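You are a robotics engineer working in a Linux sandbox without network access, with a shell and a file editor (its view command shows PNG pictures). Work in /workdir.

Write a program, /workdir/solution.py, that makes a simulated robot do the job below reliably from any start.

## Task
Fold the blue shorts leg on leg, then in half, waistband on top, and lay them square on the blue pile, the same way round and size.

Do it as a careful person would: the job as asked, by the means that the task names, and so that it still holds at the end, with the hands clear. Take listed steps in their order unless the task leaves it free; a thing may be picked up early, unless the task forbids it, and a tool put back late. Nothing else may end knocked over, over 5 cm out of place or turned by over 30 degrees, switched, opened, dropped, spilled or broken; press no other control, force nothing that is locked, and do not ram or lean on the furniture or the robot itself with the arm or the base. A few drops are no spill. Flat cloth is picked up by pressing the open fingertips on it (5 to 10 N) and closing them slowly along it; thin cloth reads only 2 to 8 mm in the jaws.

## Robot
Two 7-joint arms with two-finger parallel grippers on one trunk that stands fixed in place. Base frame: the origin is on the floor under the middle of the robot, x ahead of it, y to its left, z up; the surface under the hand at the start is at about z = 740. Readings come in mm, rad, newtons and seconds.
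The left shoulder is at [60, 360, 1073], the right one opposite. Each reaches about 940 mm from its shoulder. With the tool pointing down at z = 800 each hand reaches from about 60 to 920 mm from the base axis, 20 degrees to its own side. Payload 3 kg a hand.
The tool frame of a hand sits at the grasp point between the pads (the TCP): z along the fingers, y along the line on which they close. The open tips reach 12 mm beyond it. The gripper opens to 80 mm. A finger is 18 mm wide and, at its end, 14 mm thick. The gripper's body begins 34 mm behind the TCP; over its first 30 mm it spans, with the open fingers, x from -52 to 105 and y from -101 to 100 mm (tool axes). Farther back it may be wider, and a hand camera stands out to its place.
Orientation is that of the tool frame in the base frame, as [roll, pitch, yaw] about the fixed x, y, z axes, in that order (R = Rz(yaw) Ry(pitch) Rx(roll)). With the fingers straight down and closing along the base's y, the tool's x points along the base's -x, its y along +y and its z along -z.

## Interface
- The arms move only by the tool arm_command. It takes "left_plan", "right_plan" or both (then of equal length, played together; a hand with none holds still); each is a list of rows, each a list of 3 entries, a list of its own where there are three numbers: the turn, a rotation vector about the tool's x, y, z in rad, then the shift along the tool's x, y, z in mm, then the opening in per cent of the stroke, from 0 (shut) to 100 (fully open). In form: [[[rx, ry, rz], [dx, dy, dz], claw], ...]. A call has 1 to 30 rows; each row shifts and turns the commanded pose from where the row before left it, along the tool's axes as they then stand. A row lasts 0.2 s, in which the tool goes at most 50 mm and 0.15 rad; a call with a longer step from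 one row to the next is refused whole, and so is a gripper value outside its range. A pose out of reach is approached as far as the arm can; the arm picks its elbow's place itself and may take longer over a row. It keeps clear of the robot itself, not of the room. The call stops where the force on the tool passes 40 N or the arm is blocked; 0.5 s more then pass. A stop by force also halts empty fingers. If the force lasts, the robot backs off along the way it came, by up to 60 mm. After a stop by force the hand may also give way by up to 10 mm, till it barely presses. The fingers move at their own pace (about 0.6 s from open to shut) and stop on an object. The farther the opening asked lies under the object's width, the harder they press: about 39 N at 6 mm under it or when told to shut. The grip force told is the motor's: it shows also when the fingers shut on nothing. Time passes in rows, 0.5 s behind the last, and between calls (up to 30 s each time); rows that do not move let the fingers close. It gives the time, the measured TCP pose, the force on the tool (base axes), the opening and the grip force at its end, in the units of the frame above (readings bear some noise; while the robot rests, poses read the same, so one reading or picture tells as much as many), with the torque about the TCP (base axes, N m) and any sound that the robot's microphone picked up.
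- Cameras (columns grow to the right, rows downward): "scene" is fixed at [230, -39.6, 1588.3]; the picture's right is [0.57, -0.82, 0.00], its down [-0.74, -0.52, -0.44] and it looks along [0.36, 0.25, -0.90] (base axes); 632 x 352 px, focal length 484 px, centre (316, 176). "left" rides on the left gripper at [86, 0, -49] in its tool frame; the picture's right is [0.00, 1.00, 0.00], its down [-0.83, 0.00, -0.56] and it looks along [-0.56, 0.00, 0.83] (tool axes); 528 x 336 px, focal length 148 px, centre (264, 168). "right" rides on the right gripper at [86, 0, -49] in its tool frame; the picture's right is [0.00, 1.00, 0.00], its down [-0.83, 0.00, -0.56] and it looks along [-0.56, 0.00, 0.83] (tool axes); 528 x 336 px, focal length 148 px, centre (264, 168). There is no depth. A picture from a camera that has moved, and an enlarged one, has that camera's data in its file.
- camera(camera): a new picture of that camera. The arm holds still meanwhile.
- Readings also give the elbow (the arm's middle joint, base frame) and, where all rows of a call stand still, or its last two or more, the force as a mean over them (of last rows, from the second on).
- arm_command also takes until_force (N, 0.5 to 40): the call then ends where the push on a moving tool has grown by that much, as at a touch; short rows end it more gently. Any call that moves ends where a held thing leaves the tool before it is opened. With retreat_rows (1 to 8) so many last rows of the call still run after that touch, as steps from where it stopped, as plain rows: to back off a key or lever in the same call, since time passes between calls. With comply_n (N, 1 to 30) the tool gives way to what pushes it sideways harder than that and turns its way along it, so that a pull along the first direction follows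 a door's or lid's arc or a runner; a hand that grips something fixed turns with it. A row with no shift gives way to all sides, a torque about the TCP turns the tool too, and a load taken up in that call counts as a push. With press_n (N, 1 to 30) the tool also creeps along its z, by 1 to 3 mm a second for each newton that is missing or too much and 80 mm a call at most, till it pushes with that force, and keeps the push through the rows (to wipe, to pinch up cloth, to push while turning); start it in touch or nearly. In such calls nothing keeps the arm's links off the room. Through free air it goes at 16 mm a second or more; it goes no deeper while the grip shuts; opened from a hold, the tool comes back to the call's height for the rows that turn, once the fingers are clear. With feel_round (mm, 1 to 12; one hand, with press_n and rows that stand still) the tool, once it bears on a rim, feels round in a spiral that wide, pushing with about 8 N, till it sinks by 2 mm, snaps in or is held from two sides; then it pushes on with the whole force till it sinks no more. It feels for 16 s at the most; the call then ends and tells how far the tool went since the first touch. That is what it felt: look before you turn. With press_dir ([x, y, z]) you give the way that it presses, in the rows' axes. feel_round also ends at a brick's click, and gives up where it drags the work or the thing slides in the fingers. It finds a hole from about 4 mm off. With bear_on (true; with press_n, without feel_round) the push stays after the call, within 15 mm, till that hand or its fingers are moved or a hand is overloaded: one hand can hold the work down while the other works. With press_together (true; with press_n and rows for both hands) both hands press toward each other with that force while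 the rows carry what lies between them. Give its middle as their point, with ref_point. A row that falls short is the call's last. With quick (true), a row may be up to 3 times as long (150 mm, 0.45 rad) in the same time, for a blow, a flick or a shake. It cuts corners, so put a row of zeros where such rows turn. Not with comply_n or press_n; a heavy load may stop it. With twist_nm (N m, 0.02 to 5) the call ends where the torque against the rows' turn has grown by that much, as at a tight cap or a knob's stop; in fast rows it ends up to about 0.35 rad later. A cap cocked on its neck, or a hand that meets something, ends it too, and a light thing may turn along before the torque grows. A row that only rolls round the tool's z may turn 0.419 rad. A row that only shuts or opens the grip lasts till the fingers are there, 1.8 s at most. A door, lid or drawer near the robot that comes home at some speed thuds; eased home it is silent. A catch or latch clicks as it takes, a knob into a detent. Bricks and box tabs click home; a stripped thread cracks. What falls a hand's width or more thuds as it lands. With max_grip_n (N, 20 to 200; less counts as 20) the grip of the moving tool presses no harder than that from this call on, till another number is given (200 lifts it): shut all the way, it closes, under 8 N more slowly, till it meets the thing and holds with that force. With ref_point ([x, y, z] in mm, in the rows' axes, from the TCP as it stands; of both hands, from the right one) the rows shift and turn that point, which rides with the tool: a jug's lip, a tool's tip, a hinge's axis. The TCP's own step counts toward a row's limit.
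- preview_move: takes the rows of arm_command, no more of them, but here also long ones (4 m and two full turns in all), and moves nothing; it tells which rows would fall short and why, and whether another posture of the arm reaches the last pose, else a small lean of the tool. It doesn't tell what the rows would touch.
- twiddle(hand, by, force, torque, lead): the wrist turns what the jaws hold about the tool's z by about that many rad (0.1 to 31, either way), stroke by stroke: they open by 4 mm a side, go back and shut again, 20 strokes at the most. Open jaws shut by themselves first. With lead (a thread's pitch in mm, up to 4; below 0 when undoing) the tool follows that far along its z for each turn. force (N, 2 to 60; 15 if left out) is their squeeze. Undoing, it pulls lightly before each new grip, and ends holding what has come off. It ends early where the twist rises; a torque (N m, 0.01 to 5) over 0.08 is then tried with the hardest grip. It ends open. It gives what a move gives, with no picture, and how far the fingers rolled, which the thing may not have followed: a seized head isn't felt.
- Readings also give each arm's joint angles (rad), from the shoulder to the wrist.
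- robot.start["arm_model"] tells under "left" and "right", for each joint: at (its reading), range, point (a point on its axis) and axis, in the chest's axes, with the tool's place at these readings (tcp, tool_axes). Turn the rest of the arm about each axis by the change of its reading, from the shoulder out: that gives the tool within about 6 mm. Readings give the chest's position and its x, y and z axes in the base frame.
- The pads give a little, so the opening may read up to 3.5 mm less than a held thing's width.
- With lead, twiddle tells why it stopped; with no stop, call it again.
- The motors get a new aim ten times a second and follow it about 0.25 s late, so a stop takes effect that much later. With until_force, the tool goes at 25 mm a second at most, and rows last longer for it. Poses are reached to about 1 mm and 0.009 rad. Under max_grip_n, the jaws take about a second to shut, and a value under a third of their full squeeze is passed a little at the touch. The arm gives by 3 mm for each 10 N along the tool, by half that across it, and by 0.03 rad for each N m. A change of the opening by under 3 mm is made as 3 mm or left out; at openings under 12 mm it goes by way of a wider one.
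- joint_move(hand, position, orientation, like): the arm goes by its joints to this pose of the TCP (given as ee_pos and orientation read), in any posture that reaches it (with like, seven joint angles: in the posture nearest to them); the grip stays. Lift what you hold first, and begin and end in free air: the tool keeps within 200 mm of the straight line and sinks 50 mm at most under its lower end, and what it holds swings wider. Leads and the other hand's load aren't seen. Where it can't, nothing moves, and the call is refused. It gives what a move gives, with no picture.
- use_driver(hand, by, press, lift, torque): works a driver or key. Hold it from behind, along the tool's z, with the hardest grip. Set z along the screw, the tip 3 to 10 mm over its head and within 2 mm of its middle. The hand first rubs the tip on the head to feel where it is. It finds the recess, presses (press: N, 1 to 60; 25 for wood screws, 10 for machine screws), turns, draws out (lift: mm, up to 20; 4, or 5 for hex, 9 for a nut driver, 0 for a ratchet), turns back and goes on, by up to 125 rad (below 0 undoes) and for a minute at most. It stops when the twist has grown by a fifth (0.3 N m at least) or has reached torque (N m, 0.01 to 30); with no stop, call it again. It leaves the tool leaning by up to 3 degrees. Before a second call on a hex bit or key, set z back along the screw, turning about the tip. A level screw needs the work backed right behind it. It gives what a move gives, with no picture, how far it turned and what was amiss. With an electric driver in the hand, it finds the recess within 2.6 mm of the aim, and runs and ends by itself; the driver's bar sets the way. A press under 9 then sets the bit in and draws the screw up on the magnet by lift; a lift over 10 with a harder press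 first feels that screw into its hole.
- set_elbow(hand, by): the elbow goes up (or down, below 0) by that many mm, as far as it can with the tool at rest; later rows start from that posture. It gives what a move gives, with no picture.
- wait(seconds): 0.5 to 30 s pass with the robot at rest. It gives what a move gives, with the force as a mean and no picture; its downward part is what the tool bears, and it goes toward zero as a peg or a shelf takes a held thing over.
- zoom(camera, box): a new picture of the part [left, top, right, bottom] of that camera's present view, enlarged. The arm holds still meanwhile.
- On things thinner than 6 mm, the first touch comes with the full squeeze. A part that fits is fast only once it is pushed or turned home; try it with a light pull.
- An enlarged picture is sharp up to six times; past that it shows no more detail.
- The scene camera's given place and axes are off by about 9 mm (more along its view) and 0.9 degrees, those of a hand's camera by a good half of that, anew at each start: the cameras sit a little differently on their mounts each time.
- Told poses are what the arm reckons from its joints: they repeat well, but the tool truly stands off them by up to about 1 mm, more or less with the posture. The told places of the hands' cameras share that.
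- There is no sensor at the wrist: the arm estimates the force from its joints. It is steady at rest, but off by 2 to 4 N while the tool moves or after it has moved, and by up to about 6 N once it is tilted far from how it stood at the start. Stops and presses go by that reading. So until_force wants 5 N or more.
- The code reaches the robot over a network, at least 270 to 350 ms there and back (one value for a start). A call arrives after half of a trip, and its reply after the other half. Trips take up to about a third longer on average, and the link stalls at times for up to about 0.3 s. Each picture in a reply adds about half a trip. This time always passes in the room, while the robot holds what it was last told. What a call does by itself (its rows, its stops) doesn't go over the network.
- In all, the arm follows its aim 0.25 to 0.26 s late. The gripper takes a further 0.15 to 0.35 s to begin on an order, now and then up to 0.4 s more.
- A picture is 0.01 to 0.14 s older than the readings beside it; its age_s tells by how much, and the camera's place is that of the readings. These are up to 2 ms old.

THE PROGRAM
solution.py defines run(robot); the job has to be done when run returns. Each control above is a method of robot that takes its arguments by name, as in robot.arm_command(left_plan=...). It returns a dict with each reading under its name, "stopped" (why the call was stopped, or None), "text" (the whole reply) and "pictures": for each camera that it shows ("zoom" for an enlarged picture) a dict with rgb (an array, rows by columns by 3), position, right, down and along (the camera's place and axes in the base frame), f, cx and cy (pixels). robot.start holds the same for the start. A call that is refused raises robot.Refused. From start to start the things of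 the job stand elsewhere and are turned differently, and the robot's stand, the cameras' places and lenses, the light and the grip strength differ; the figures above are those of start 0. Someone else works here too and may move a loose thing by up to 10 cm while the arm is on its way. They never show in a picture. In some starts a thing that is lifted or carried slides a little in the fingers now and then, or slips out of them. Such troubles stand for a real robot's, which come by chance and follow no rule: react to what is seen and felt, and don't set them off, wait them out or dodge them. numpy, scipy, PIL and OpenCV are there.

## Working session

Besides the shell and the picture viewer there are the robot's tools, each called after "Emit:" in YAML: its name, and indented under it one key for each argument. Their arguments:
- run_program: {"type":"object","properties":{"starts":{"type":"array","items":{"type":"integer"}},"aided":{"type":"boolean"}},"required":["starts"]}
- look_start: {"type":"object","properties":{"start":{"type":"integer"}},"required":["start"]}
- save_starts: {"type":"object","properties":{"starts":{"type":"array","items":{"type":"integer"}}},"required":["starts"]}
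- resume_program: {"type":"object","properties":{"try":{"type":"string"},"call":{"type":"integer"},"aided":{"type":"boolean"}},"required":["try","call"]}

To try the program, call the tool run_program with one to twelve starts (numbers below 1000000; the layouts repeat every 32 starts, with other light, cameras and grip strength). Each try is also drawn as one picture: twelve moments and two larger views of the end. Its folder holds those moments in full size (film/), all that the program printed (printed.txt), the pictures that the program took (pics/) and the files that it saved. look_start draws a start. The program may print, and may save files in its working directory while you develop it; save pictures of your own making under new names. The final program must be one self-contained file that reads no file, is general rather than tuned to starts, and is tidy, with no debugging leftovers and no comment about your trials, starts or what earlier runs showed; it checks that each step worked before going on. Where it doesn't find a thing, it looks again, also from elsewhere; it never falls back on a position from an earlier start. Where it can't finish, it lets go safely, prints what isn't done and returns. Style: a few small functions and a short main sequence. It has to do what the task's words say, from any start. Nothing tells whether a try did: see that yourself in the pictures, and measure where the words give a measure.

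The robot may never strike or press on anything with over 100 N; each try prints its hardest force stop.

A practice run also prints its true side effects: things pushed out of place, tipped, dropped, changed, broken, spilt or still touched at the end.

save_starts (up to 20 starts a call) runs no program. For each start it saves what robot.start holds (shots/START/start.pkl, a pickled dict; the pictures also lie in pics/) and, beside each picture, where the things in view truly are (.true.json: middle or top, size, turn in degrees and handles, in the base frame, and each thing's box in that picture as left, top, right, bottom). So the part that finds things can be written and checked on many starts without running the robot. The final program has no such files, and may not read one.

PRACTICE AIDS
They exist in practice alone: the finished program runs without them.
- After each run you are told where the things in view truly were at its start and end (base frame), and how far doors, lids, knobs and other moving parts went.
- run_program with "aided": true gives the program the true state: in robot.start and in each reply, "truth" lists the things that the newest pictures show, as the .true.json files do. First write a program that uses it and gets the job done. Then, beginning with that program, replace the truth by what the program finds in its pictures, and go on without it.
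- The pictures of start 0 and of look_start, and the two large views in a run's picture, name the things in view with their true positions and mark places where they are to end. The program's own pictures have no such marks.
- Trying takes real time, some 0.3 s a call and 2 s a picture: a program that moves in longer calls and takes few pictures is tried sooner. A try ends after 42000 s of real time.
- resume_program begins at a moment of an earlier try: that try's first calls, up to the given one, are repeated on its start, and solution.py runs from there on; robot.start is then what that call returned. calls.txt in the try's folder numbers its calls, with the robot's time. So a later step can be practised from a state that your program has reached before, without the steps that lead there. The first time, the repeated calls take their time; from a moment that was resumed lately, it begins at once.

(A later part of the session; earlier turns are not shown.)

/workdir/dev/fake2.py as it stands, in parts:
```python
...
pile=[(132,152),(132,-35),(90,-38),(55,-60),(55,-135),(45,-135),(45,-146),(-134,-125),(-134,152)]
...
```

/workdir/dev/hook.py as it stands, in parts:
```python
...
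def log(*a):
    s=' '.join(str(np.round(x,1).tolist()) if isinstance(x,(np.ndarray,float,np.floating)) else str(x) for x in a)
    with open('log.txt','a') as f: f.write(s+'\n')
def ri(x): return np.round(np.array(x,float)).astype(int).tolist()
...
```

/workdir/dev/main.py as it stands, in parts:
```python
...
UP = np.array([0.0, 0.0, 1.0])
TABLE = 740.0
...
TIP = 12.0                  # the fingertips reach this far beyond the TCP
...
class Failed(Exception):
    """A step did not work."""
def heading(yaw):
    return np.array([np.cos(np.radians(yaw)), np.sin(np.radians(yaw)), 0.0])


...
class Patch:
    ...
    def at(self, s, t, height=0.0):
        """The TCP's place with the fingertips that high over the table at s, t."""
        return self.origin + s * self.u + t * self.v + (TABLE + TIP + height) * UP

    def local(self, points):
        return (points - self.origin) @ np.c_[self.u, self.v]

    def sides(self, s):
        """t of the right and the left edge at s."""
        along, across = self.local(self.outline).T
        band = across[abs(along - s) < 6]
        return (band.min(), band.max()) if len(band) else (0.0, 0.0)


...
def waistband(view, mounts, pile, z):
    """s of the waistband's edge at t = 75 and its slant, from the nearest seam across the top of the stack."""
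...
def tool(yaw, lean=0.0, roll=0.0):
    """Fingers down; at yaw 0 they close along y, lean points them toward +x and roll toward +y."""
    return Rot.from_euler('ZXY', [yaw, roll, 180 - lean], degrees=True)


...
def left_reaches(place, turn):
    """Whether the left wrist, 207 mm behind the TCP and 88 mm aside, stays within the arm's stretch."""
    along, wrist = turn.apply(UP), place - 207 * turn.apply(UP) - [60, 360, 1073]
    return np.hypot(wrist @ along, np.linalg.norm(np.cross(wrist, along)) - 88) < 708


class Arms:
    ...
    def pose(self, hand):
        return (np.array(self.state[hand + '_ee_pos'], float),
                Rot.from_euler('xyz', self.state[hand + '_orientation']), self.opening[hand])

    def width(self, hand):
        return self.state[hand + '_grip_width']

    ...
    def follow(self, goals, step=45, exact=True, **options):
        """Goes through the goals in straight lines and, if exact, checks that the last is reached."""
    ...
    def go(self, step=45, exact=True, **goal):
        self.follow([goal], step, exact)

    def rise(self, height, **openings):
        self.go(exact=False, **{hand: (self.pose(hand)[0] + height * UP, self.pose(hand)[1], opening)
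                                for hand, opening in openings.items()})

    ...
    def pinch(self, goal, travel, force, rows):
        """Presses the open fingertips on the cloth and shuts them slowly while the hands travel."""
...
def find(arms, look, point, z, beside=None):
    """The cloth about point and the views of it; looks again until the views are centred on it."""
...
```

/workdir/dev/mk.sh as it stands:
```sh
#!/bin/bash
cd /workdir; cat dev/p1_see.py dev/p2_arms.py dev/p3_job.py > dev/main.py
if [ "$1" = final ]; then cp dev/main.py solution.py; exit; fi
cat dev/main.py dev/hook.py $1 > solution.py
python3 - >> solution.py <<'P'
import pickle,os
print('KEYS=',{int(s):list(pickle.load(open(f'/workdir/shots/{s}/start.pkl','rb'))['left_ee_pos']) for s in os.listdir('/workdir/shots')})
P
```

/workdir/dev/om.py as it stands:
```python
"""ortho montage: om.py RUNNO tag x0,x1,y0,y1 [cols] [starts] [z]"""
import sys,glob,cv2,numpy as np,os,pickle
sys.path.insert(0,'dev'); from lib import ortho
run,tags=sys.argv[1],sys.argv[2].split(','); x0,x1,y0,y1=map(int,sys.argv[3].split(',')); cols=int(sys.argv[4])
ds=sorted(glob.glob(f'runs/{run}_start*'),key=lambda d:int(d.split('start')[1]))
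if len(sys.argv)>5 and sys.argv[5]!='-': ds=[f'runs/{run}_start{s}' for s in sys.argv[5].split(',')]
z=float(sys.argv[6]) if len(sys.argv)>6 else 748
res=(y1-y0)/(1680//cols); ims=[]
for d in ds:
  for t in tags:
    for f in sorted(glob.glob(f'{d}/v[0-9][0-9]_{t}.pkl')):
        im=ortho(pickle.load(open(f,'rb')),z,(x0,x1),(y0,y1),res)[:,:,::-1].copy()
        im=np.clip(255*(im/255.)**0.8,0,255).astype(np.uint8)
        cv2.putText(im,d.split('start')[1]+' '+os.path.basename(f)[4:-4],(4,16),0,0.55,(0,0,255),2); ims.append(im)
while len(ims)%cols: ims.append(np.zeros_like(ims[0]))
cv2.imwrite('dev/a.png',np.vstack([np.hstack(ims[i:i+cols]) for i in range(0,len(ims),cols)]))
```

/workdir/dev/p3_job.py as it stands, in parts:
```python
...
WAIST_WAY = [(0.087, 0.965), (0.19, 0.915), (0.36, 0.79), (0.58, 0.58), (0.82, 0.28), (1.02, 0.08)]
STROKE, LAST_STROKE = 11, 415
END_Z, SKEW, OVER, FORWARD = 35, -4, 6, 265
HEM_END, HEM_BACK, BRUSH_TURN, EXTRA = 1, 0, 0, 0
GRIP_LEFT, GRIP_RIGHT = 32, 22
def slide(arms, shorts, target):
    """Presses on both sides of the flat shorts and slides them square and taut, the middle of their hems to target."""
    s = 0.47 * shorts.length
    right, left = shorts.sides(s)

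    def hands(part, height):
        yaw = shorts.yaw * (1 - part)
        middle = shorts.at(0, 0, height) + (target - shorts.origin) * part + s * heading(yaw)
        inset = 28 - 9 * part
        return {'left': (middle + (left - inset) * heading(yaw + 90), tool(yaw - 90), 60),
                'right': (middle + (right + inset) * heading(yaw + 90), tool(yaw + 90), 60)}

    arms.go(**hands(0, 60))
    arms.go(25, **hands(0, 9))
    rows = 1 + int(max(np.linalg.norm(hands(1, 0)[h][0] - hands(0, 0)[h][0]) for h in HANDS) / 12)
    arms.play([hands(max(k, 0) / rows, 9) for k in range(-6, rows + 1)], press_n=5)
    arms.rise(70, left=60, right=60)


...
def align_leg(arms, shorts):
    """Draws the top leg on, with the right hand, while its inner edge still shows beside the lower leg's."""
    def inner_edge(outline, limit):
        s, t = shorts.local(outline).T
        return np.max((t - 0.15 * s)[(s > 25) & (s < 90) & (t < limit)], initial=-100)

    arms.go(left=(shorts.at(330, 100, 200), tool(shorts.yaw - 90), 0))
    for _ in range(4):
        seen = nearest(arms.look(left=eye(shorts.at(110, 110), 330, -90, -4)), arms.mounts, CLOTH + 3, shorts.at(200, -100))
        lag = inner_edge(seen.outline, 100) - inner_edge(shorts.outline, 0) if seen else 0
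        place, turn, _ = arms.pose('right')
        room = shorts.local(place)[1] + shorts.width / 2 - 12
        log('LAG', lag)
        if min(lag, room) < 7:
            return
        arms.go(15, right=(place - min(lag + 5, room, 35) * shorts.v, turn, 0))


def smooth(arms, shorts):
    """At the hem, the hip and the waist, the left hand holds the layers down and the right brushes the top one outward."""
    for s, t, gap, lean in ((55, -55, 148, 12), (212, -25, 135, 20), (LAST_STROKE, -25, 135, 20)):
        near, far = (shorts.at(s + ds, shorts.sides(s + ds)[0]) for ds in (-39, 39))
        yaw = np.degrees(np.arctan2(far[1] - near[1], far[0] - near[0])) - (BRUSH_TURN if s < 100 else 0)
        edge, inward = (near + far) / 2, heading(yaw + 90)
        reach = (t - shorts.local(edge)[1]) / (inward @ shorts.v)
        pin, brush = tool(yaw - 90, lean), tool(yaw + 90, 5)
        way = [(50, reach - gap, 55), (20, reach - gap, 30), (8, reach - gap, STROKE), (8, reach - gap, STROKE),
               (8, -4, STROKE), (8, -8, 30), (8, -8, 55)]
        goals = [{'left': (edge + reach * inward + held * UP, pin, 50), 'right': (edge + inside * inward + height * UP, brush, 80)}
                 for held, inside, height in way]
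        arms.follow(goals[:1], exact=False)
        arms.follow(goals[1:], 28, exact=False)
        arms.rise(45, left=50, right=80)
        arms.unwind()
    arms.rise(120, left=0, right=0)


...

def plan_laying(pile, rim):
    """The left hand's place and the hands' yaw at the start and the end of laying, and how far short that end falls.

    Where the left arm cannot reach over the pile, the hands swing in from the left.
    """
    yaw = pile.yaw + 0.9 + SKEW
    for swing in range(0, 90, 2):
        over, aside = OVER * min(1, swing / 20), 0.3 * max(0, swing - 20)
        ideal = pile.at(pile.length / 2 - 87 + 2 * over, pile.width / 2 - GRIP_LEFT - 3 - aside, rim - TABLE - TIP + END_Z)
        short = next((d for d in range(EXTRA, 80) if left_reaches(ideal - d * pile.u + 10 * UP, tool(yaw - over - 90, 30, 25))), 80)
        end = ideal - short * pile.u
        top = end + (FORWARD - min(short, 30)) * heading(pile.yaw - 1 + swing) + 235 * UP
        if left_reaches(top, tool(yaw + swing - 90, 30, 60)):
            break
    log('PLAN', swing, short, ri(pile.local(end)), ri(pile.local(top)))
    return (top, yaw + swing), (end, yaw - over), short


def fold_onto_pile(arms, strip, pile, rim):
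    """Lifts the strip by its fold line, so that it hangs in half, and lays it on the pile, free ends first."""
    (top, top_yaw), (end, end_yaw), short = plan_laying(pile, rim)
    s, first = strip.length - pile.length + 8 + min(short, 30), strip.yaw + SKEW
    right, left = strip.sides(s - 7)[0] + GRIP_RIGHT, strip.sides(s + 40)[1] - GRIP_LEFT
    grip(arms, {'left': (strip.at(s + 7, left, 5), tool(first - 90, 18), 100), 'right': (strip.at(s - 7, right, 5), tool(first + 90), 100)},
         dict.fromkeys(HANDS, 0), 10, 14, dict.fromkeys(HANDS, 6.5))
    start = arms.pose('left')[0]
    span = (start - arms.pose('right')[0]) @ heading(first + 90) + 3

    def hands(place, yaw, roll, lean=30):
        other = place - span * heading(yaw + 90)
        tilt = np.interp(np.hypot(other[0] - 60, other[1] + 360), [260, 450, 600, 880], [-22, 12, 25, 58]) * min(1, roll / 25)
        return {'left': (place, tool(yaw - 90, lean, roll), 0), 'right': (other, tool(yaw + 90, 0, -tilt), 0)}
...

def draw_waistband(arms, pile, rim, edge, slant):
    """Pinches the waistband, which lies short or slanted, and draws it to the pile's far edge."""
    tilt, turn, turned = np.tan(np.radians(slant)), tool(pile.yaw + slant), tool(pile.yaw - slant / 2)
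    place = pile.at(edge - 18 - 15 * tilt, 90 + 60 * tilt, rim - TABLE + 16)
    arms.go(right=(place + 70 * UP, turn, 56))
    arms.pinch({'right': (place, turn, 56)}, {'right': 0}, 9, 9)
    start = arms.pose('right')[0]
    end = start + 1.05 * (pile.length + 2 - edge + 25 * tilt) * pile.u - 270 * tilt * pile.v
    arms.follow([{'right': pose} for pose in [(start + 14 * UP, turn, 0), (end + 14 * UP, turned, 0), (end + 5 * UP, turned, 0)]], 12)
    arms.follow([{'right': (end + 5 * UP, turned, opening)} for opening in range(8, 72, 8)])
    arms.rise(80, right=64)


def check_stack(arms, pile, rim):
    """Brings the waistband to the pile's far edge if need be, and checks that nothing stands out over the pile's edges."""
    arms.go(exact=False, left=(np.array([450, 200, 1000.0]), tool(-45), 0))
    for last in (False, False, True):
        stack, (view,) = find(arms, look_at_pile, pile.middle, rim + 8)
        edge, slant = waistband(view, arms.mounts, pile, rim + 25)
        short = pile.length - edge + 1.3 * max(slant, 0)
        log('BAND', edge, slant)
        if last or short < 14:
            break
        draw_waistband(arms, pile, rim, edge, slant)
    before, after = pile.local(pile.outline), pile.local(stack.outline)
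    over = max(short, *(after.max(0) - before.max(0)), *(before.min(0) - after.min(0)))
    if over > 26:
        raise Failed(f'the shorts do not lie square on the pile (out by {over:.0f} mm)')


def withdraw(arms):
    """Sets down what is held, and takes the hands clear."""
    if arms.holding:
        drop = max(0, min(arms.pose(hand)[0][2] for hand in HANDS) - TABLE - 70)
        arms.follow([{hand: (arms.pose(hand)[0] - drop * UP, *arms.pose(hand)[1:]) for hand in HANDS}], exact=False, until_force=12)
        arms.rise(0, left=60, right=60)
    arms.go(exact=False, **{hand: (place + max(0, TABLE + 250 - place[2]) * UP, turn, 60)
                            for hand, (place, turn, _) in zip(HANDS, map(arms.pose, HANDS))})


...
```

Emit:
run_program:
  starts: [3,35,14,46,17,22,26,21,6,19,13,9]
  aided: true

```text
start 3: the program ran to its end; ended at 176 s after 77 calls; force stops 0; side effects: none; picture: runs/022_start3/film.png
truly, at the start (base frame, mm): blue shorts middle [578.0, 70.0, 743.0], its own corners (two of the hem, then the upper outer ends) [[340.0, 387.0, 746.0], [340.0, -247.0, 746.0], [820.0, -128.0, 747.0], [819.0, 265.0, 751.0]], the middle of its top edge [820.0, 70.0, 742.0], 100% lying open; folded blue shorts middle [664.0, -464.0, 764.0], turned -114.0 degrees; folded blue shorts middle [672.0, -449.0, 748.0], turned -116.0 degrees
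truly, at the end (base frame, mm): blue shorts middle [656.0, -446.0, 781.0], its own corners (two of the hem, then the upper outer ends) [[642.0, -620.0, 774.0], [644.0, -630.0, 787.0], [779.0, -547.0, 773.0], [766.0, -562.0, 790.0]], the middle of its top edge [849.0, -410.0, 795.0], 31% lying open; folded blue shorts middle [664.0, -464.0, 764.0], turned -114.0 degrees; folded blue shorts middle [672.0, -449.0, 748.0], turned -116.0 degrees
The shorts are folded and lie on the pile.

start 35: the program ran to its end; ended at 179 s after 77 calls; force stops 0; side effects: none; picture: runs/022_start35/film.png
truly, at the start (base frame, mm): blue shorts middle [578.0, 70.0, 743.0], its own corners (two of the hem, then the upper outer ends) [[340.0, 387.0, 746.0], [340.0, -247.0, 746.0], [820.0, -128.0, 747.0], [819.0, 265.0, 751.0]], the middle of its top edge [820.0, 70.0, 742.0], 100% lying open; folded blue shorts middle [664.0, -464.0, 764.0], turned -114.0 degrees; folded blue shorts middle [672.0, -449.0, 748.0], turned -116.0 degrees
truly, at the end (base frame, mm): blue shorts middle [655.0, -447.0, 782.0], its own corners (two of the hem, then the upper outer ends) [[636.0, -623.0, 771.0], [638.0, -631.0, 786.0], [780.0, -549.0, 773.0], [773.0, -554.0, 794.0]], the middle of its top edge [850.0, -400.0, 794.0], 30% lying open; folded blue shorts middle [664.0, -464.0, 764.0], turned -114.0 degrees; folded blue shorts middle [672.0, -449.0, 748.0], turned -116.0 degrees
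The shorts are folded and lie on the pile.

start 14: the program ran to its end; ended at 181 s after 79 calls; force stops 0; side effects: none; picture: runs/022_start14/film.png
truly, at the start (base frame, mm): blue shorts middle [568.0, 120.0, 743.0], its own corners (two of the hem, then the upper outer ends) [[301.0, 413.0, 746.0], [361.0, -218.0, 746.0], [827.0, -54.0, 747.0], [790.0, 336.0, 751.0]], the middle of its top edge [809.0, 143.0, 742.0], 100% lying open; folded blue shorts middle [635.0, -478.0, 764.0], turned -110.0 degrees; folded blue shorts middle [640.0, -465.0, 748.0], turned -112.0 degrees
truly, at the end (base frame, mm): blue shorts middle [622.0, -463.0, 783.0], its own corners (two of the hem, then the upper outer ends) [[620.0, -645.0, 763.0], [623.0, -651.0, 776.0], [742.0, -548.0, 773.0], [736.0, -571.0, 790.0]], the middle of its top edge [806.0, -408.0, 794.0], 30% lying open; folded blue shorts middle [635.0, -478.0, 764.0], turned -110.0 degrees; folded blue shorts middle [640.0, -465.0, 748.0], turned -112.0 degrees
The shorts are folded and lie on the pile.

start 46: the program ran to its end; ended at 170 s after 74 calls; force stops 0; side effects: none; picture: runs/022_start46/film.png
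truly, at the start (base frame, mm): blue shorts middle [568.0, 120.0, 743.0], its own corners (two of the hem, then the upper outer ends) [[301.0, 413.0, 746.0], [361.0, -218.0, 746.0], [827.0, -54.0, 747.0], [790.0, 336.0, 751.0]], the middle of its top edge [809.0, 143.0, 742.0], 100% lying open; folded blue shorts middle [635.0, -478.0, 764.0], turned -110.0 degrees; folded blue shorts middle [640.0, -465.0, 748.0], turned -112.0 degrees
truly, at the end (base frame, mm): blue shorts middle [629.0, -455.0, 783.0], its own corners (two of the hem, then the upper outer ends) [[625.0, -642.0, 772.0], [636.0, -635.0, 782.0], [758.0, -548.0, 773.0], [751.0, -556.0, 792.0]], the middle of its top edge [816.0, -394.0, 795.0], 30% lying open; folded blue shorts middle [635.0, -478.0, 764.0], turned -110.0 degrees; folded blue shorts middle [640.0, -465.0, 748.0], turned -112.0 degrees
The shorts are folded and lie on the pile.

start 17: the program ran to its end; ended at 166 s after 74 calls; force stops 0; side effects: none; picture: runs/022_start17/film.png
truly, at the start (base frame, mm): blue shorts middle [556.0, 107.0, 743.0], its own corners (two of the hem, then the upper outer ends) [[314.0, 421.0, 746.0], [323.0, -213.0, 746.0], [800.0, -88.0, 747.0], [794.0, 305.0, 751.0]], the middle of its top edge [798.0, 111.0, 742.0], 100% lying open; folded blue shorts middle [638.0, -506.0, 764.0], turned -86.0 degrees; folded blue shorts middle [631.0, -506.0, 748.0], turned -88.0 degrees
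truly, at the end (base frame, mm): blue shorts middle [643.0, -460.0, 782.0], its own corners (two of the hem, then the upper outer ends) [[687.0, -659.0, 773.0], [700.0, -658.0, 774.0], [771.0, -502.0, 775.0], [760.0, -525.0, 795.0]], the middle of its top edge [781.0, -349.0, 787.0], 30% lying open; folded blue shorts middle [638.0, -506.0, 764.0], turned -86.0 degrees; folded blue shorts middle [631.0, -506.0, 748.0], turned -88.0 degrees
The shorts are folded and lie on the pile.

start 22: the program ran to its end; ended at 177 s after 76 calls; force stops 0; side effects: none; picture: runs/022_start22/film.png
truly, at the start (base frame, mm): blue shorts middle [578.0, 70.0, 743.0], its own corners (two of the hem, then the upper outer ends) [[340.0, 387.0, 746.0], [340.0, -247.0, 746.0], [820.0, -128.0, 747.0], [819.0, 265.0, 751.0]], the middle of its top edge [820.0, 70.0, 742.0], 100% lying open; folded blue shorts middle [616.0, -512.0, 764.0], turned -86.0 degrees; folded blue shorts middle [608.0, -511.0, 748.0], turned -89.0 degrees
truly, at the end (base frame, mm): blue shorts middle [591.0, -493.0, 784.0], its own corners (two of the hem, then the upper outer ends) [[651.0, -632.0, 774.0], [680.0, -659.0, 777.0], [715.0, -543.0, 775.0], [739.0, -530.0, 792.0]], the middle of its top edge [729.0, -357.0, 779.0], 29% lying open; folded blue shorts middle [616.0, -512.0, 764.0], turned -86.0 degrees; folded blue shorts middle [608.0, -511.0, 748.0], turned -89.0 degrees
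The shorts are folded and lie on the pile.

start 26: the program ran to its end; ended at 168 s after 74 calls; force stops 0; side effects: none; picture: runs/022_start26/film.png
truly, at the start (base frame, mm): blue shorts middle [551.0, 101.0, 743.0], its own corners (two of the hem, then the upper outer ends) [[316.0, 421.0, 747.0], [310.0, -213.0, 746.0], [790.0, -99.0, 747.0], [794.0, 293.0, 751.0]], the middle of its top edge [793.0, 99.0, 742.0], 100% lying open; folded blue shorts middle [646.0, -454.0, 764.0], turned -93.0 degrees
truly, at the end (base frame, mm): blue shorts middle [625.0, -435.0, 783.0], its own corners (two of the hem, then the upper outer ends) [[681.0, -618.0, 765.0], [689.0, -616.0, 780.0], [750.0, -490.0, 774.0], [768.0, -496.0, 791.0]], the middle of its top edge [781.0, -315.0, 786.0], 30% lying open; folded blue shorts middle [646.0, -454.0, 764.0], turned -93.0 degrees; folded blue shorts middle [637.0, -450.0, 748.0], turned -96.0 degrees
The shorts are folded and lie on the pile.

start 21: the program ran to its end; ended at 172 s after 83 calls; force stops 0; side effects: none; picture: runs/022_start21/film.png
truly, at the start (base frame, mm): blue shorts middle [570.0, 161.0, 743.0], its own corners (two of the hem, then the upper outer ends) [[350.0, 491.0, 746.0], [316.0, -143.0, 746.0], [800.0, -50.0, 747.0], [821.0, 343.0, 751.0]], the middle of its top edge [812.0, 148.0, 742.0], 100% lying open; folded blue shorts middle [546.0, -412.0, 764.0], turned -105.0 degrees
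truly, at the end (base frame, mm): blue shorts middle [541.0, -393.0, 782.0], its own corners (two of the hem, then the upper outer ends) [[545.0, -574.0, 770.0], [558.0, -584.0, 775.0], [656.0, -494.0, 774.0], [659.0, -489.0, 799.0]], the middle of its top edge [720.0, -312.0, 786.0], 30% lying open; folded blue shorts middle [546.0, -412.0, 764.0], turned -105.0 degrees; folded blue shorts middle [546.0, -401.0, 748.0], turned -107.0 degrees
The shorts are folded and lie on the pile.

start 6: the program ran to its end; ended at 152 s after 67 calls; force stops 0; side effects: none; picture: runs/022_start6/film.png
truly, at the start (base frame, mm): blue shorts middle [528.0, 170.0, 743.0], its own corners (two of the hem, then the upper outer ends) [[290.0, 487.0, 746.0], [290.0, -147.0, 746.0], [770.0, -28.0, 747.0], [769.0, 365.0, 751.0]], the middle of its top edge [770.0, 170.0, 742.0], 100% lying open; folded blue shorts middle [443.0, -354.0, 764.0], turned -89.0 degrees; folded blue shorts middle [435.0, -357.0, 748.0], turned -91.0 degrees
truly, at the end (base frame, mm): blue shorts middle [430.0, -338.0, 781.0], its own corners (two of the hem, then the upper outer ends) [[479.0, -518.0, 771.0], [477.0, -528.0, 770.0], [591.0, -374.0, 774.0], [577.0, -389.0, 791.0]], the middle of its top edge [581.0, -207.0, 798.0], 31% lying open; folded blue shorts middle [443.0, -354.0, 764.0], turned -89.0 degrees; folded blue shorts middle [435.0, -357.0, 748.0], turned -91.0 degrees
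Not done: the shorts do not lie square on the pile (out by 28 mm)

start 19: the program ran to its end; ended at 169 s after 74 calls; force stops 0; side effects: none; picture: runs/022_start19/film.png
truly, at the start (base frame, mm): blue shorts middle [625.0, 177.0, 743.0], its own corners (two of the hem, then the upper outer ends) [[351.0, 463.0, 746.0], [427.0, -166.0, 746.0], [889.0, 9.0, 747.0], [841.0, 399.0, 751.0]], the middle of its top edge [865.0, 206.0, 742.0], 100% lying open
truly, at the end (base frame, mm): blue shorts middle [678.0, -433.0, 782.0], its own corners (two of the hem, then the upper outer ends) [[744.0, -608.0, 760.0], [751.0, -615.0, 775.0], [826.0, -461.0, 774.0], [827.0, -481.0, 789.0]], the middle of its top edge [822.0, -301.0, 792.0], 30% lying open; folded blue shorts middle [695.0, -447.0, 764.0], turned -86.0 degrees; folded blue shorts middle [688.0, -447.0, 748.0], turned -89.0 degrees
The shorts are folded and lie on the pile.

start 13: the program ran to its end; ended at 169 s after 78 calls; force stops 0; side effects: none; picture: runs/022_start13/film.png
truly, at the start (base frame, mm): blue shorts middle [568.0, 123.0, 743.0], its own corners (two of the hem, then the upper outer ends) [[312.0, 426.0, 746.0], [349.0, -207.0, 746.0], [821.0, -61.0, 747.0], [797.0, 331.0, 751.0]], the middle of its top edge [810.0, 137.0, 742.0], 100% lying open; folded blue shorts middle [603.0, -499.0, 764.0], turned -81.0 degrees; folded blue shorts middle [597.0, -496.0, 748.0], turned -83.0 degrees
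truly, at the end (base frame, mm): blue shorts middle [585.0, -480.0, 783.0], its own corners (two of the hem, then the upper outer ends) [[675.0, -653.0, 762.0], [682.0, -653.0, 779.0], [717.0, -501.0, 774.0], [738.0, -500.0, 797.0]], the middle of its top edge [709.0, -331.0, 791.0], 30% lying open; folded blue shorts middle [603.0, -499.0, 764.0], turned -81.0 degrees; folded blue shorts middle [597.0, -496.0, 748.0], turned -83.0 degrees
The shorts are folded and lie on the pile.

start 9: the program ran to its end; ended at 164 s after 72 calls; force stops 0; side effects: none; picture: runs/022_start9/film.png
truly, at the start (base frame, mm): blue shorts middle [505.0, 187.0, 743.0], its own corners (two of the hem, then the upper outer ends) [[278.0, 512.0, 747.0], [257.0, -122.0, 746.0], [740.0, -19.0, 747.0], [752.0, 373.0, 751.0]], the middle of its top edge [747.0, 179.0, 742.0], 100% lying open; folded blue shorts middle [523.0, -397.0, 764.0], turned -85.0 degrees; folded blue shorts middle [516.0, -396.0, 748.0], turned -87.0 degrees
truly, at the end (base frame, mm): blue shorts middle [513.0, -377.0, 781.0], its own corners (two of the hem, then the upper outer ends) [[575.0, -539.0, 773.0], [594.0, -554.0, 784.0], [664.0, -389.0, 773.0], [660.0, -415.0, 785.0]], the middle of its top edge [643.0, -237.0, 796.0], 31% lying open; folded blue shorts middle [523.0, -397.0, 764.0], turned -85.0 degrees; folded blue shorts middle [516.0, -396.0, 748.0], turned -87.0 degrees
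The shorts are folded and lie on the pile.
```

```bash
cd /workdir; python3 dev/st.py 022 | sed 's/HEM_EN=/E/;s/HEM_BA=/B/;s/BRUSH_=/T/;s/EXTRA=/X/'; python3 dev/om.py 022 strip-r 260,860,-260,200 6; cp dev/a.png dev/b.png; python3 dev/rm.py 022 6
```

```text
3 E1 B0 T12 X0 | hem 5.6 5.0 n1 lag 11.2 -1.4 dH [16,29] dW [-1,-10,18] W (1.0,299) 62 36 [23,104] [137,310] 174 8 278 -5 END [[180,-156],[186,-163]] [192,1] [165,166,790] top 805 END [[180,-156],[186,-164]] [275,-32] [281,121,795] top 804
6 E0.96 B14 T12 X0 | hem 3.8 3.8 n1 lag 7.2 3.2 dH [-3,4] dW [-9,-4,20] W (-2.25,316) 0 0 [48,116] [313,111] 272 -3 END [[170,-168],[167,-178]] [283,-26] [276,141,798] top 811 SAID Not done: the shorts do not lie square on the pile (out
9 E1 B14 T12 X0 | hem 4.5 2.9 n1 lag 6.0 dH [14,-22] dW [-8,-11,16] W (-0.5,318) 0 0 [47,116] [312,112] 261 5 272 1 END [[176,-150],[194,-167]] [274,-3] [255,165,792] top 809 END [[176,-150],[194,-167]] [276,-8] [267,146,796] top 81
13 E0.96 B0 T12 X30 | hem 4.6 4.3 n1 lag 9.0 6.9 dH [8,-7] dW [-9,-12,23] W (-2.25,316) 16 30 [26,116] [253,176] 209 -1 268 -2 END [[184,-168],[190,-167]] [215,-16] [210,142,794] top 811 END [[184,-167],[191,-168]] [248,-23] [264,147,791] top 813
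14 E1 B14 T0 X0 | hem 4.7 4.4 n1 lag 8.7 4.7 dH [14,-18] dW [0,-10,16] W (0.25,319) 58 17 [42,105] [177,313] 213 7 270 -2 END [[180,-168],[184,-173]] [221,-6] [204,151,793] top 816 END [[180,-168],[184,-173]] [260,-34] [271,119,794] top 817
17 E1 B14 T12 X0 | hem 5.4 5.4 n1 lag 3.6 dH [6,1] dW [-1,0,22] W (-2.0,316) 34 28 [32,112] [231,241] 198 -1 277 -12 END [[151,-171],[159,-179]] [208,-23] [202,145,795] top 816 END [[179,-160],[192,-159]] [270,-7] [288,145,787] top 809
19 E1 B14 T0 X0 | hem 4.6 5.1 n1 lag 3.4 dH [8,-15] dW [-5,-10,17] W (-1.0,322) 40 5 [54,110] [256,274] 251 3 270 -2 END [[176,-167],[183,-174]] [259,-15] [249,148,793] top 82 END [[176,-167],[183,-174]] [266,-24] [270,136,792] top 815
21 E0.96 B0 T0 X0 | hem 5.0 4.3 n1 lag 0.0 dH [20,10] dW [0,10,21] W (0.75,300) 24 0 [59,114] [303,218] 271 -5 END [[176,-162],[191,-169]] [263,-56] [277,136,786] top 811
22 E0.96 B14 T0 X30 | hem 4.5 4.2 n1 lag 2.8 dH [16,-7] dW [-15,-9,20] W (0.25,323) 30 30 [29,111] [234,225] 197 -1 261 -3 END [[163,-126],[191,-154]] [205,-31] [199,146,794] top 816 END [[163,-126],[191,-154]] [232,-40] [255,145,779] top 828
26 E1 B0 T12 X30 | hem 5.7 3.5 n1 lag 4.9 dH [11,-11] dW [-2,-4,22] W (-0.25,314) 28 30 [30,113] [239,220] 206 1 264 -2 END [[184,-168],[192,-165]] [214,-25] [207,148,795] top 818 END [[184,-168],[192,-165]] [243,-35] [261,142,786] top 825
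35 E0.96 B14 T12 X30 | hem 6.7 5.6 n1 lag 10.2 4.5 dH [14,-12] dW [-1,-6,20] W (-1.25,315) 62 35 [24,104] [138,310] 172 6 274 -4 END [[177,-162],[182,-168]] [192,-9] [166,161,793] top 806 END [[177,-162],[182,-168]] [277,-34] [278,131,794] top 811
46 E0.96 B0 T12 X30 | hem 3.9 3.9 n1 lag 6.3 dH [12,-13] dW [0,-8,17] W (1.25,311) 54 30 [29,106] [171,294] 185 4 275 -3 END [[183,-161],[191,-151]] [202,-8] [182,157,796] top 815 END [[183,-161],[191,-151]] [275,-27] [276,138,795] top 82
```

View /workdir/dev/a.png

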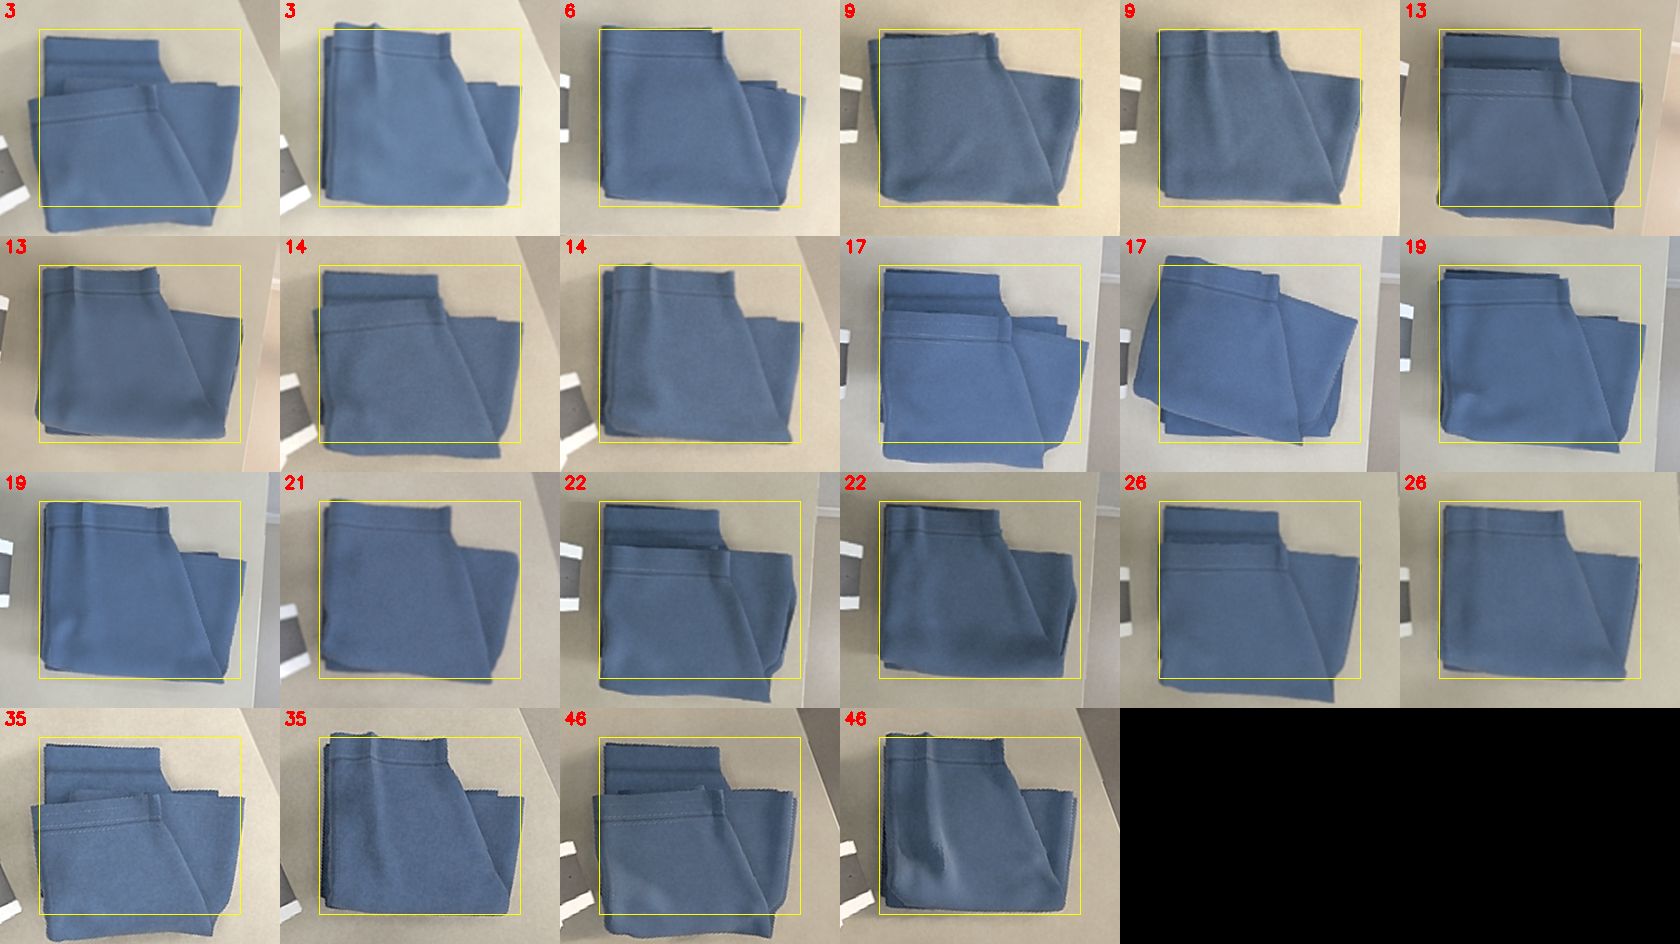

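```bash
cd /workdir; for s in 3 35 14 46 17 22 26 19 13 9; do echo $s $(grep -A3 "stack {'press" runs/022_start$s/log.txt | sed 's/.*w0.0 |//' | grep -v PINCH | head -2| tr '\n' ' ') $(grep PINCH runs/022_start$s/log.txt | sed 's/[a-zA-Z{}:'"'"']//g' | tr '\n' '|'); done; grep -E "SQUARE|PINCH|square" runs/022_start21/log.txt | cut -c1-150
```

```text
3 [724, -378, 795] F[-1, -1, 9] w8.0 [804, -455, 796] F[-1, 1, 0] w7.5 5.1, 5.6| 9.0, 9.8| 8.0|
35 [722, -380, 795] F[2, 1, 9] w8.4 [806, -449, 795] F[-2, 1, 0] w7.3 6.2, 6.7| 10.4, 9.8| 8.4|
14 [726, -403, 794] F[-2, -2, 9] w4.5 [773, -455, 795] F[1, 0, 1] w4.5 9.8, 4.7| 9.8, 10.0| 4.5|
46 [699, -397, 794] F[-1, -2, 9] w6.9 [777, -446, 794] F[0, -1, 1] w6.8 5.7, 3.9| 8.8, 10.5| 6.9|
17 [677, -413, 796] F[0, -4, 9] w13.7 [754, -401, 799] F[-3, 0, 5] w12.2 8.3, 5.4| 8.3, 8.6| 13.7|
22 [658, -417, 794] F[-2, -2, 9] w8.8 [731, -408, 795] F[-2, -2, 1] w8.4 8.8, 4.5| 8.8, 14.7| 8.8|
26 [705, -361, 794] F[1, -2, 8] w8.5 [773, -370, 794] F[-2, -1, 1] w8.3 8.2, 5.7| 7.8, 9.1| 8.5|
19 [788, -345, 791] F[1, -1, 9] w8.1 [810, -358, 792] F[0, -1, 3] w7.7 4.2, 4.6| 8.8, 8.8| 8.1|
13 [646, -400, 794] F[-1, -2, 9] w4.5 [707, -385, 795] F[-1, -1, 1] w4.3 8.2, 4.6| 8.1, 8.2| 4.5|
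9 [623, -292, 792] F[2, -3, 10] w6.6 [637, -312, 796] F[0, 0, 6] w4.7 8.5, 4.5| 7.9, 8.7| 6.6|
    13 square  | [572, 333, 1081] F[-1, 1, -1] w0.0 | [572, 5, 1082] F[0, -2, 1] w0.0 
    16 square  | [569, 413, 812] F[-1, 0, 0] w47.5 | [547, -90, 811] F[-1, 0, 2] w48.2 
    17 square  | [570, 414, 761] F[0, 2, 1] w47.5 | [545, -90, 761] F[1, 0, 2] w48.2 
    18 square {'press_n': 5} | [508, 359, 755] F[2, 2, 3] w47.5 | [507, -163, 754] F[0, 0, 2] w48.2 
    19 square  | [507, 359, 823] F[-1, 2, 1] w47.5 | [507, -164, 824] F[0, 1, 2] w48.2 
    20 square  | [523, 264, 1082] F[0, 1, 2] w0.0 | [523, -65, 1082] F[1, -1, 3] w0.0 
    23 square  | [549, 316, 1081] F[0, 1, 0] w0.0 | [549, -14, 1080] F[0, 0, 1] w0.0 
    26 square  | [520, 371, 811] F[0, 1, 1] w47.9 | [550, -87, 813] F[0, -1, 2] w47.9 
    27 square  | [519, 372, 762] F[0, 2, 1] w47.9 | [549, -88, 761] F[0, 0, 2] w47.9 
    28 square {'press_n': 5} | [510, 333, 755] F[1, 2, 6] w47.9 | [511, -146, 755] F[1, 1, 4] w47.9 
    29 square  | [509, 333, 823] F[1, 1, -1] w47.9 | [510, -147, 823] F[0, -1, 0] w47.9 
    30 square  | [526, 265, 1082] F[-1, 2, 1] w0.0 | [524, -65, 1082] F[-1, 0, 2] w0.0 
    33 square  | [506, 346, 812] F[-1, 1, 0] w48.5 | [512, -144, 812] F[1, 0, 2] w47.9 
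    34 square  | [506, 346, 761] F[2, 1, 0] w48.5 | [509, -145, 761] F[0, -1, 2] w47.9 
    35 square {'press_n': 5} | [506, 344, 755] F[0, 4, 5] w47.5 | [506, -165, 755] F[1, 1, 4] w47.9 
    36 square  | [506, 343, 823] F[0, 3, 1] w47.5 | [506, -166, 824] F[0, -2, 1] w47.9 
    37 square  | [521, 265, 1082] F[0, 1, 0] w0.0 | [520, -64, 1082] F[1, 0, 1] w0.0 
SQUARE o[289, 102] yaw -0.25 size [468, 612] ([[-2, 312, 744], [-12, -310, 742], [470, -205, 745], [470, 189, 749], [470, -6, 742]], 757.0)
PINCH {'left': 8.6, 'right': 5.0}
PINCH {'left': 7.9, 'right': 9.9}
```

View /workdir/dev/b.png

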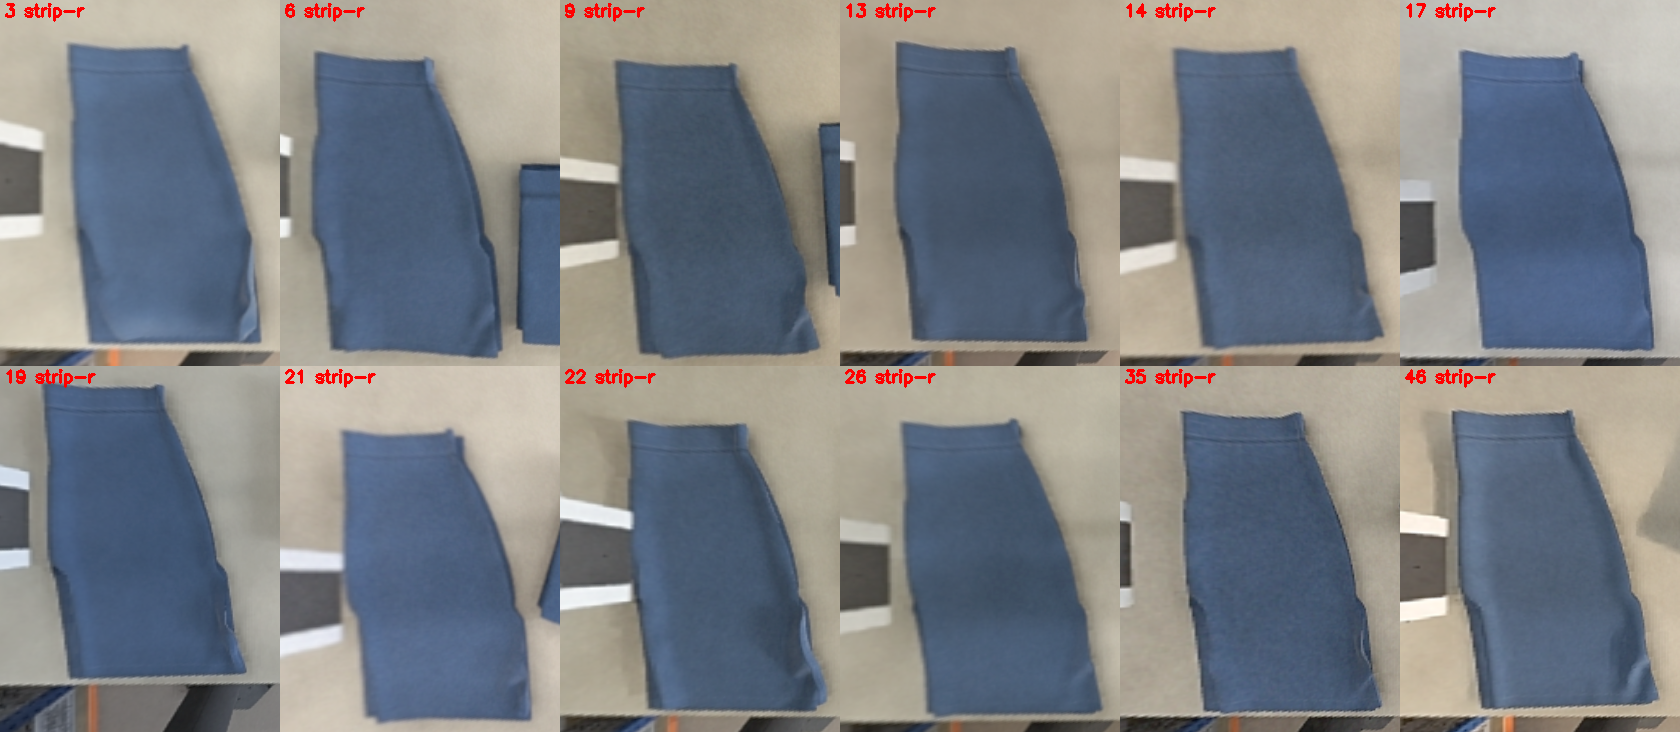

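```bash
cd /workdir; cp dev/p3_job.py dev/old/p3_job_022.py; python3 - <<'E'
s=open('dev/p3_job.py').read()
def cut(a,b,new):
    global s
    i=s.index(a); j=s.index(b,i); s=s[:i]+new+s[j:]
def rep(a,b):
    global s
    assert s.count(a)==1,a; s=s.replace(a,b)
rep("35, -4, 6, 265","35, -3, 6, 265")
rep("HEM_END, HEM_BACK, BRUSH_TURN, EXTRA = 1, 0, 0, 0","HEM_END, HEM_BACK, BRUSH_TURN, SLIDE_N = 0.98, 10, 10, 5\nSTROKES = [(55, -55, 148, 12), (212, -25, 135, 20), (415, -25, 135, 20)]")
rep("STROKE, LAST_STROKE = 11, 415","STROKE = 11")
rep("((55, -55, 148, 12), (212, -25, 135, 20), (LAST_STROKE, -25, 135, 20))","STROKES")
rep("press_n=5)","press_n=SLIDE_N)")
rep("if min(lag, room) < 7:","if lag < 16 or room < 5:")
rep("min(lag + 5, room, 35)","min(lag, room, 35)")
cut("def plan_laying","def fold_onto_pile",'''def plan_laying(pile, rim):
    """The left hand's place and the hands' yaw at the start and the end of laying, and how much longer to leave the legs.

    Where the left arm cannot reach over the pile, the hands swing in from the left and end nearer.
    """
    yaw = pile.yaw + 0.9 + SKEW
    for swing in range(0, 90, 2):
        over = OVER * min(1, swing / 20)
        ideal = pile.at(pile.length / 2 - 87 + 2 * over, pile.width / 2 - GRIP_LEFT - 3 - 0.1 * swing, rim - TABLE - TIP + END_Z)
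        short = next((d for d in range(80) if left_reaches(ideal - d * pile.u + 10 * UP, tool(yaw - over - 90, 30, 25))), 80)
        end, longer = ideal - short * pile.u, np.clip(short - 12, 0, 30)
        top = end + (FORWARD - longer) * heading(pile.yaw - 1 + swing) + 235 * UP
        if left_reaches(top, tool(yaw + swing - 90, 30, 60)):
            break
    log('PLAN', swing, short, ri(pile.local(end)), ri(pile.local(top)))
    return (top, yaw + swing), (end, yaw - over), longer


''')
rep("(end, end_yaw), short = plan","(end, end_yaw), longer = plan")
rep("+ 8 + min(short, 30),","+ 8 + longer,")
rep("strip.sides(s - 7)[0]","strip.sides(s - 5)[0]"); rep("strip.at(s + 7,","strip.at(s + 5,"); rep("strip.at(s - 7,","strip.at(s - 5,")
cut("def draw_waistband","def withdraw",'''def draw_waistband(arms, pile, rim, edge, slant):
    """Pinches the waistband, which lies short or slanted, and draws it to the pile's far edge."""
    tilt, turn, turned = np.tan(np.radians(slant)), tool(pile.yaw + slant), tool(pile.yaw - slant / 4)
    place = pile.at(edge - 16, 75 + 60 * tilt, rim - TABLE + 16)
    for opening in (50, 38, 62):
        arms.go(right=(place + 60 * UP, turn, opening))
        arms.pinch({'right': (place, turn, opening)}, {'right': 0}, 8, 8)
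        start, caught = arms.pose('right')[0], 2.5 < arms.width('right') < 10.5     # any thicker, it holds the legs too
        end = start + 1.05 * (pile.length + 2 - edge + 10 * tilt) * pile.u - 200 * tilt * pile.v
        if caught:
            arms.follow([{'right': pose} for pose in [(start + 14 * UP, turn, 0), (end + 14 * UP, turned, 0), (end, turned, 0)]], 12)
        place_now, turn_now, _ = arms.pose('right')
        arms.follow([{'right': (place_now + 5 * UP, turn_now, wide)} for wide in range(8, 72, 8)])
        arms.rise(80, right=64)
        if caught:
            return


def check_stack(arms, pile, rim):
    """Brings the waistband to the pile's far edge if need be, and checks that the shorts lie square on the pile."""
    arms.go(exact=False, left=(np.array([450, 200, 1000.0]), tool(-45), 0))
    for last in (False, False, True):
        stack, (view,) = find(arms, look_at_pile, pile.middle, rim + 8)
        edge, slant = waistband(view, arms.mounts, pile, rim + 25)
        short = pile.length - edge + 1.3 * max(slant, 0)
        log('BAND', edge, slant)
        if last or short < 14 and abs(slant) < 8:
            break
        draw_waistband(arms, pile, rim, edge, slant)
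    before, after = pile.local(pile.outline), pile.local(stack.outline)
    over = max(short, *(after.max(0) - before.max(0)), *(before.min(0) - after.min(0)))
    if over > 26 or abs(slant) > 8:
        raise Failed(f'the shorts do not lie square on the pile (out by {over:.0f} mm and {slant:.0f} degrees)')


''')
open('dev/p3_job.py','w').write(s)
E
cat > dev/v23.py <<'E'
IDS=[1,4,5,7,8,11,12,18,23,24,27,17]
S3=[(55,-55,148,12),(212,-25,135,20),(415,-25,135,20)]
S4=[(55,-55,148,12),(140,-45,148,12),(255,-25,135,20),(415,-25,135,20)]
def variant(s):
    k=IDS.index(s)
    if k%2: globals()['STROKES']=S4
    return dict(N=4 if k%2 else 3,SLIDE_N=[8,8,5,8][k%4],BRUSH_TURN=10 if k%2 else 5)
E
dev/mk.sh dev/v23.py; for s in 17; do IK=1 timeout 250 python3 dev/fake2.py $s 2>&1 | tail -3 | cut -c1-200; grep -E "PLAN|LAG|BAND|ERROR|SAID" /tmp/fk/log.txt | cut -c1-150; done
```

```text
carry 42 left reach margin 10 [ 716. -264. 1063.]
The shorts are folded and lie on the pile.
calls 49 clock 133.8
LAG 0.9
PLAN 32 37 [20, 110] [226, 234]
BAND 297.0 1.0
SAID The shorts are folded and lie on the pile.
```

```bash
cd /workdir; python3 - <<'E'
s=open('dev/p3_job.py').read()
def rep(a,b):
    global s
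    assert s.count(a)==1,a; s=s.replace(a,b)
rep("0.1 * swing","0.15 * swing")
rep('''        short = next((d for d in range(80) if left_reaches(ideal - d * pile.u + 10 * UP, tool(yaw - over - 90, 30, 25))), 80)
        end, longer = ideal - short * pile.u, np.clip(short - 12, 0, 30)
''','''        for short in range(80):
            end = ideal - short * pile.u + min(short, 8) * pile.v
            if left_reaches(end + 10 * UP, tool(yaw - over - 90, 30, 25)):
                break
        longer = np.clip(short - 12, 0, 30)
''')
open('dev/p3_job.py','w').write(s)
E
dev/mk.sh dev/v23.py; for s in 17; do IK=1 timeout 250 python3 dev/fake2.py $s 2>&1 | tail -3 | cut -c1-200; grep -E "PLAN|ERROR" /tmp/fk/log.txt | cut -c1-150; done
```

```text
The shorts are folded and lie on the pile.
calls 49 clock 133.8
PLAN 34 25 [32, 116] [244, 253]
```

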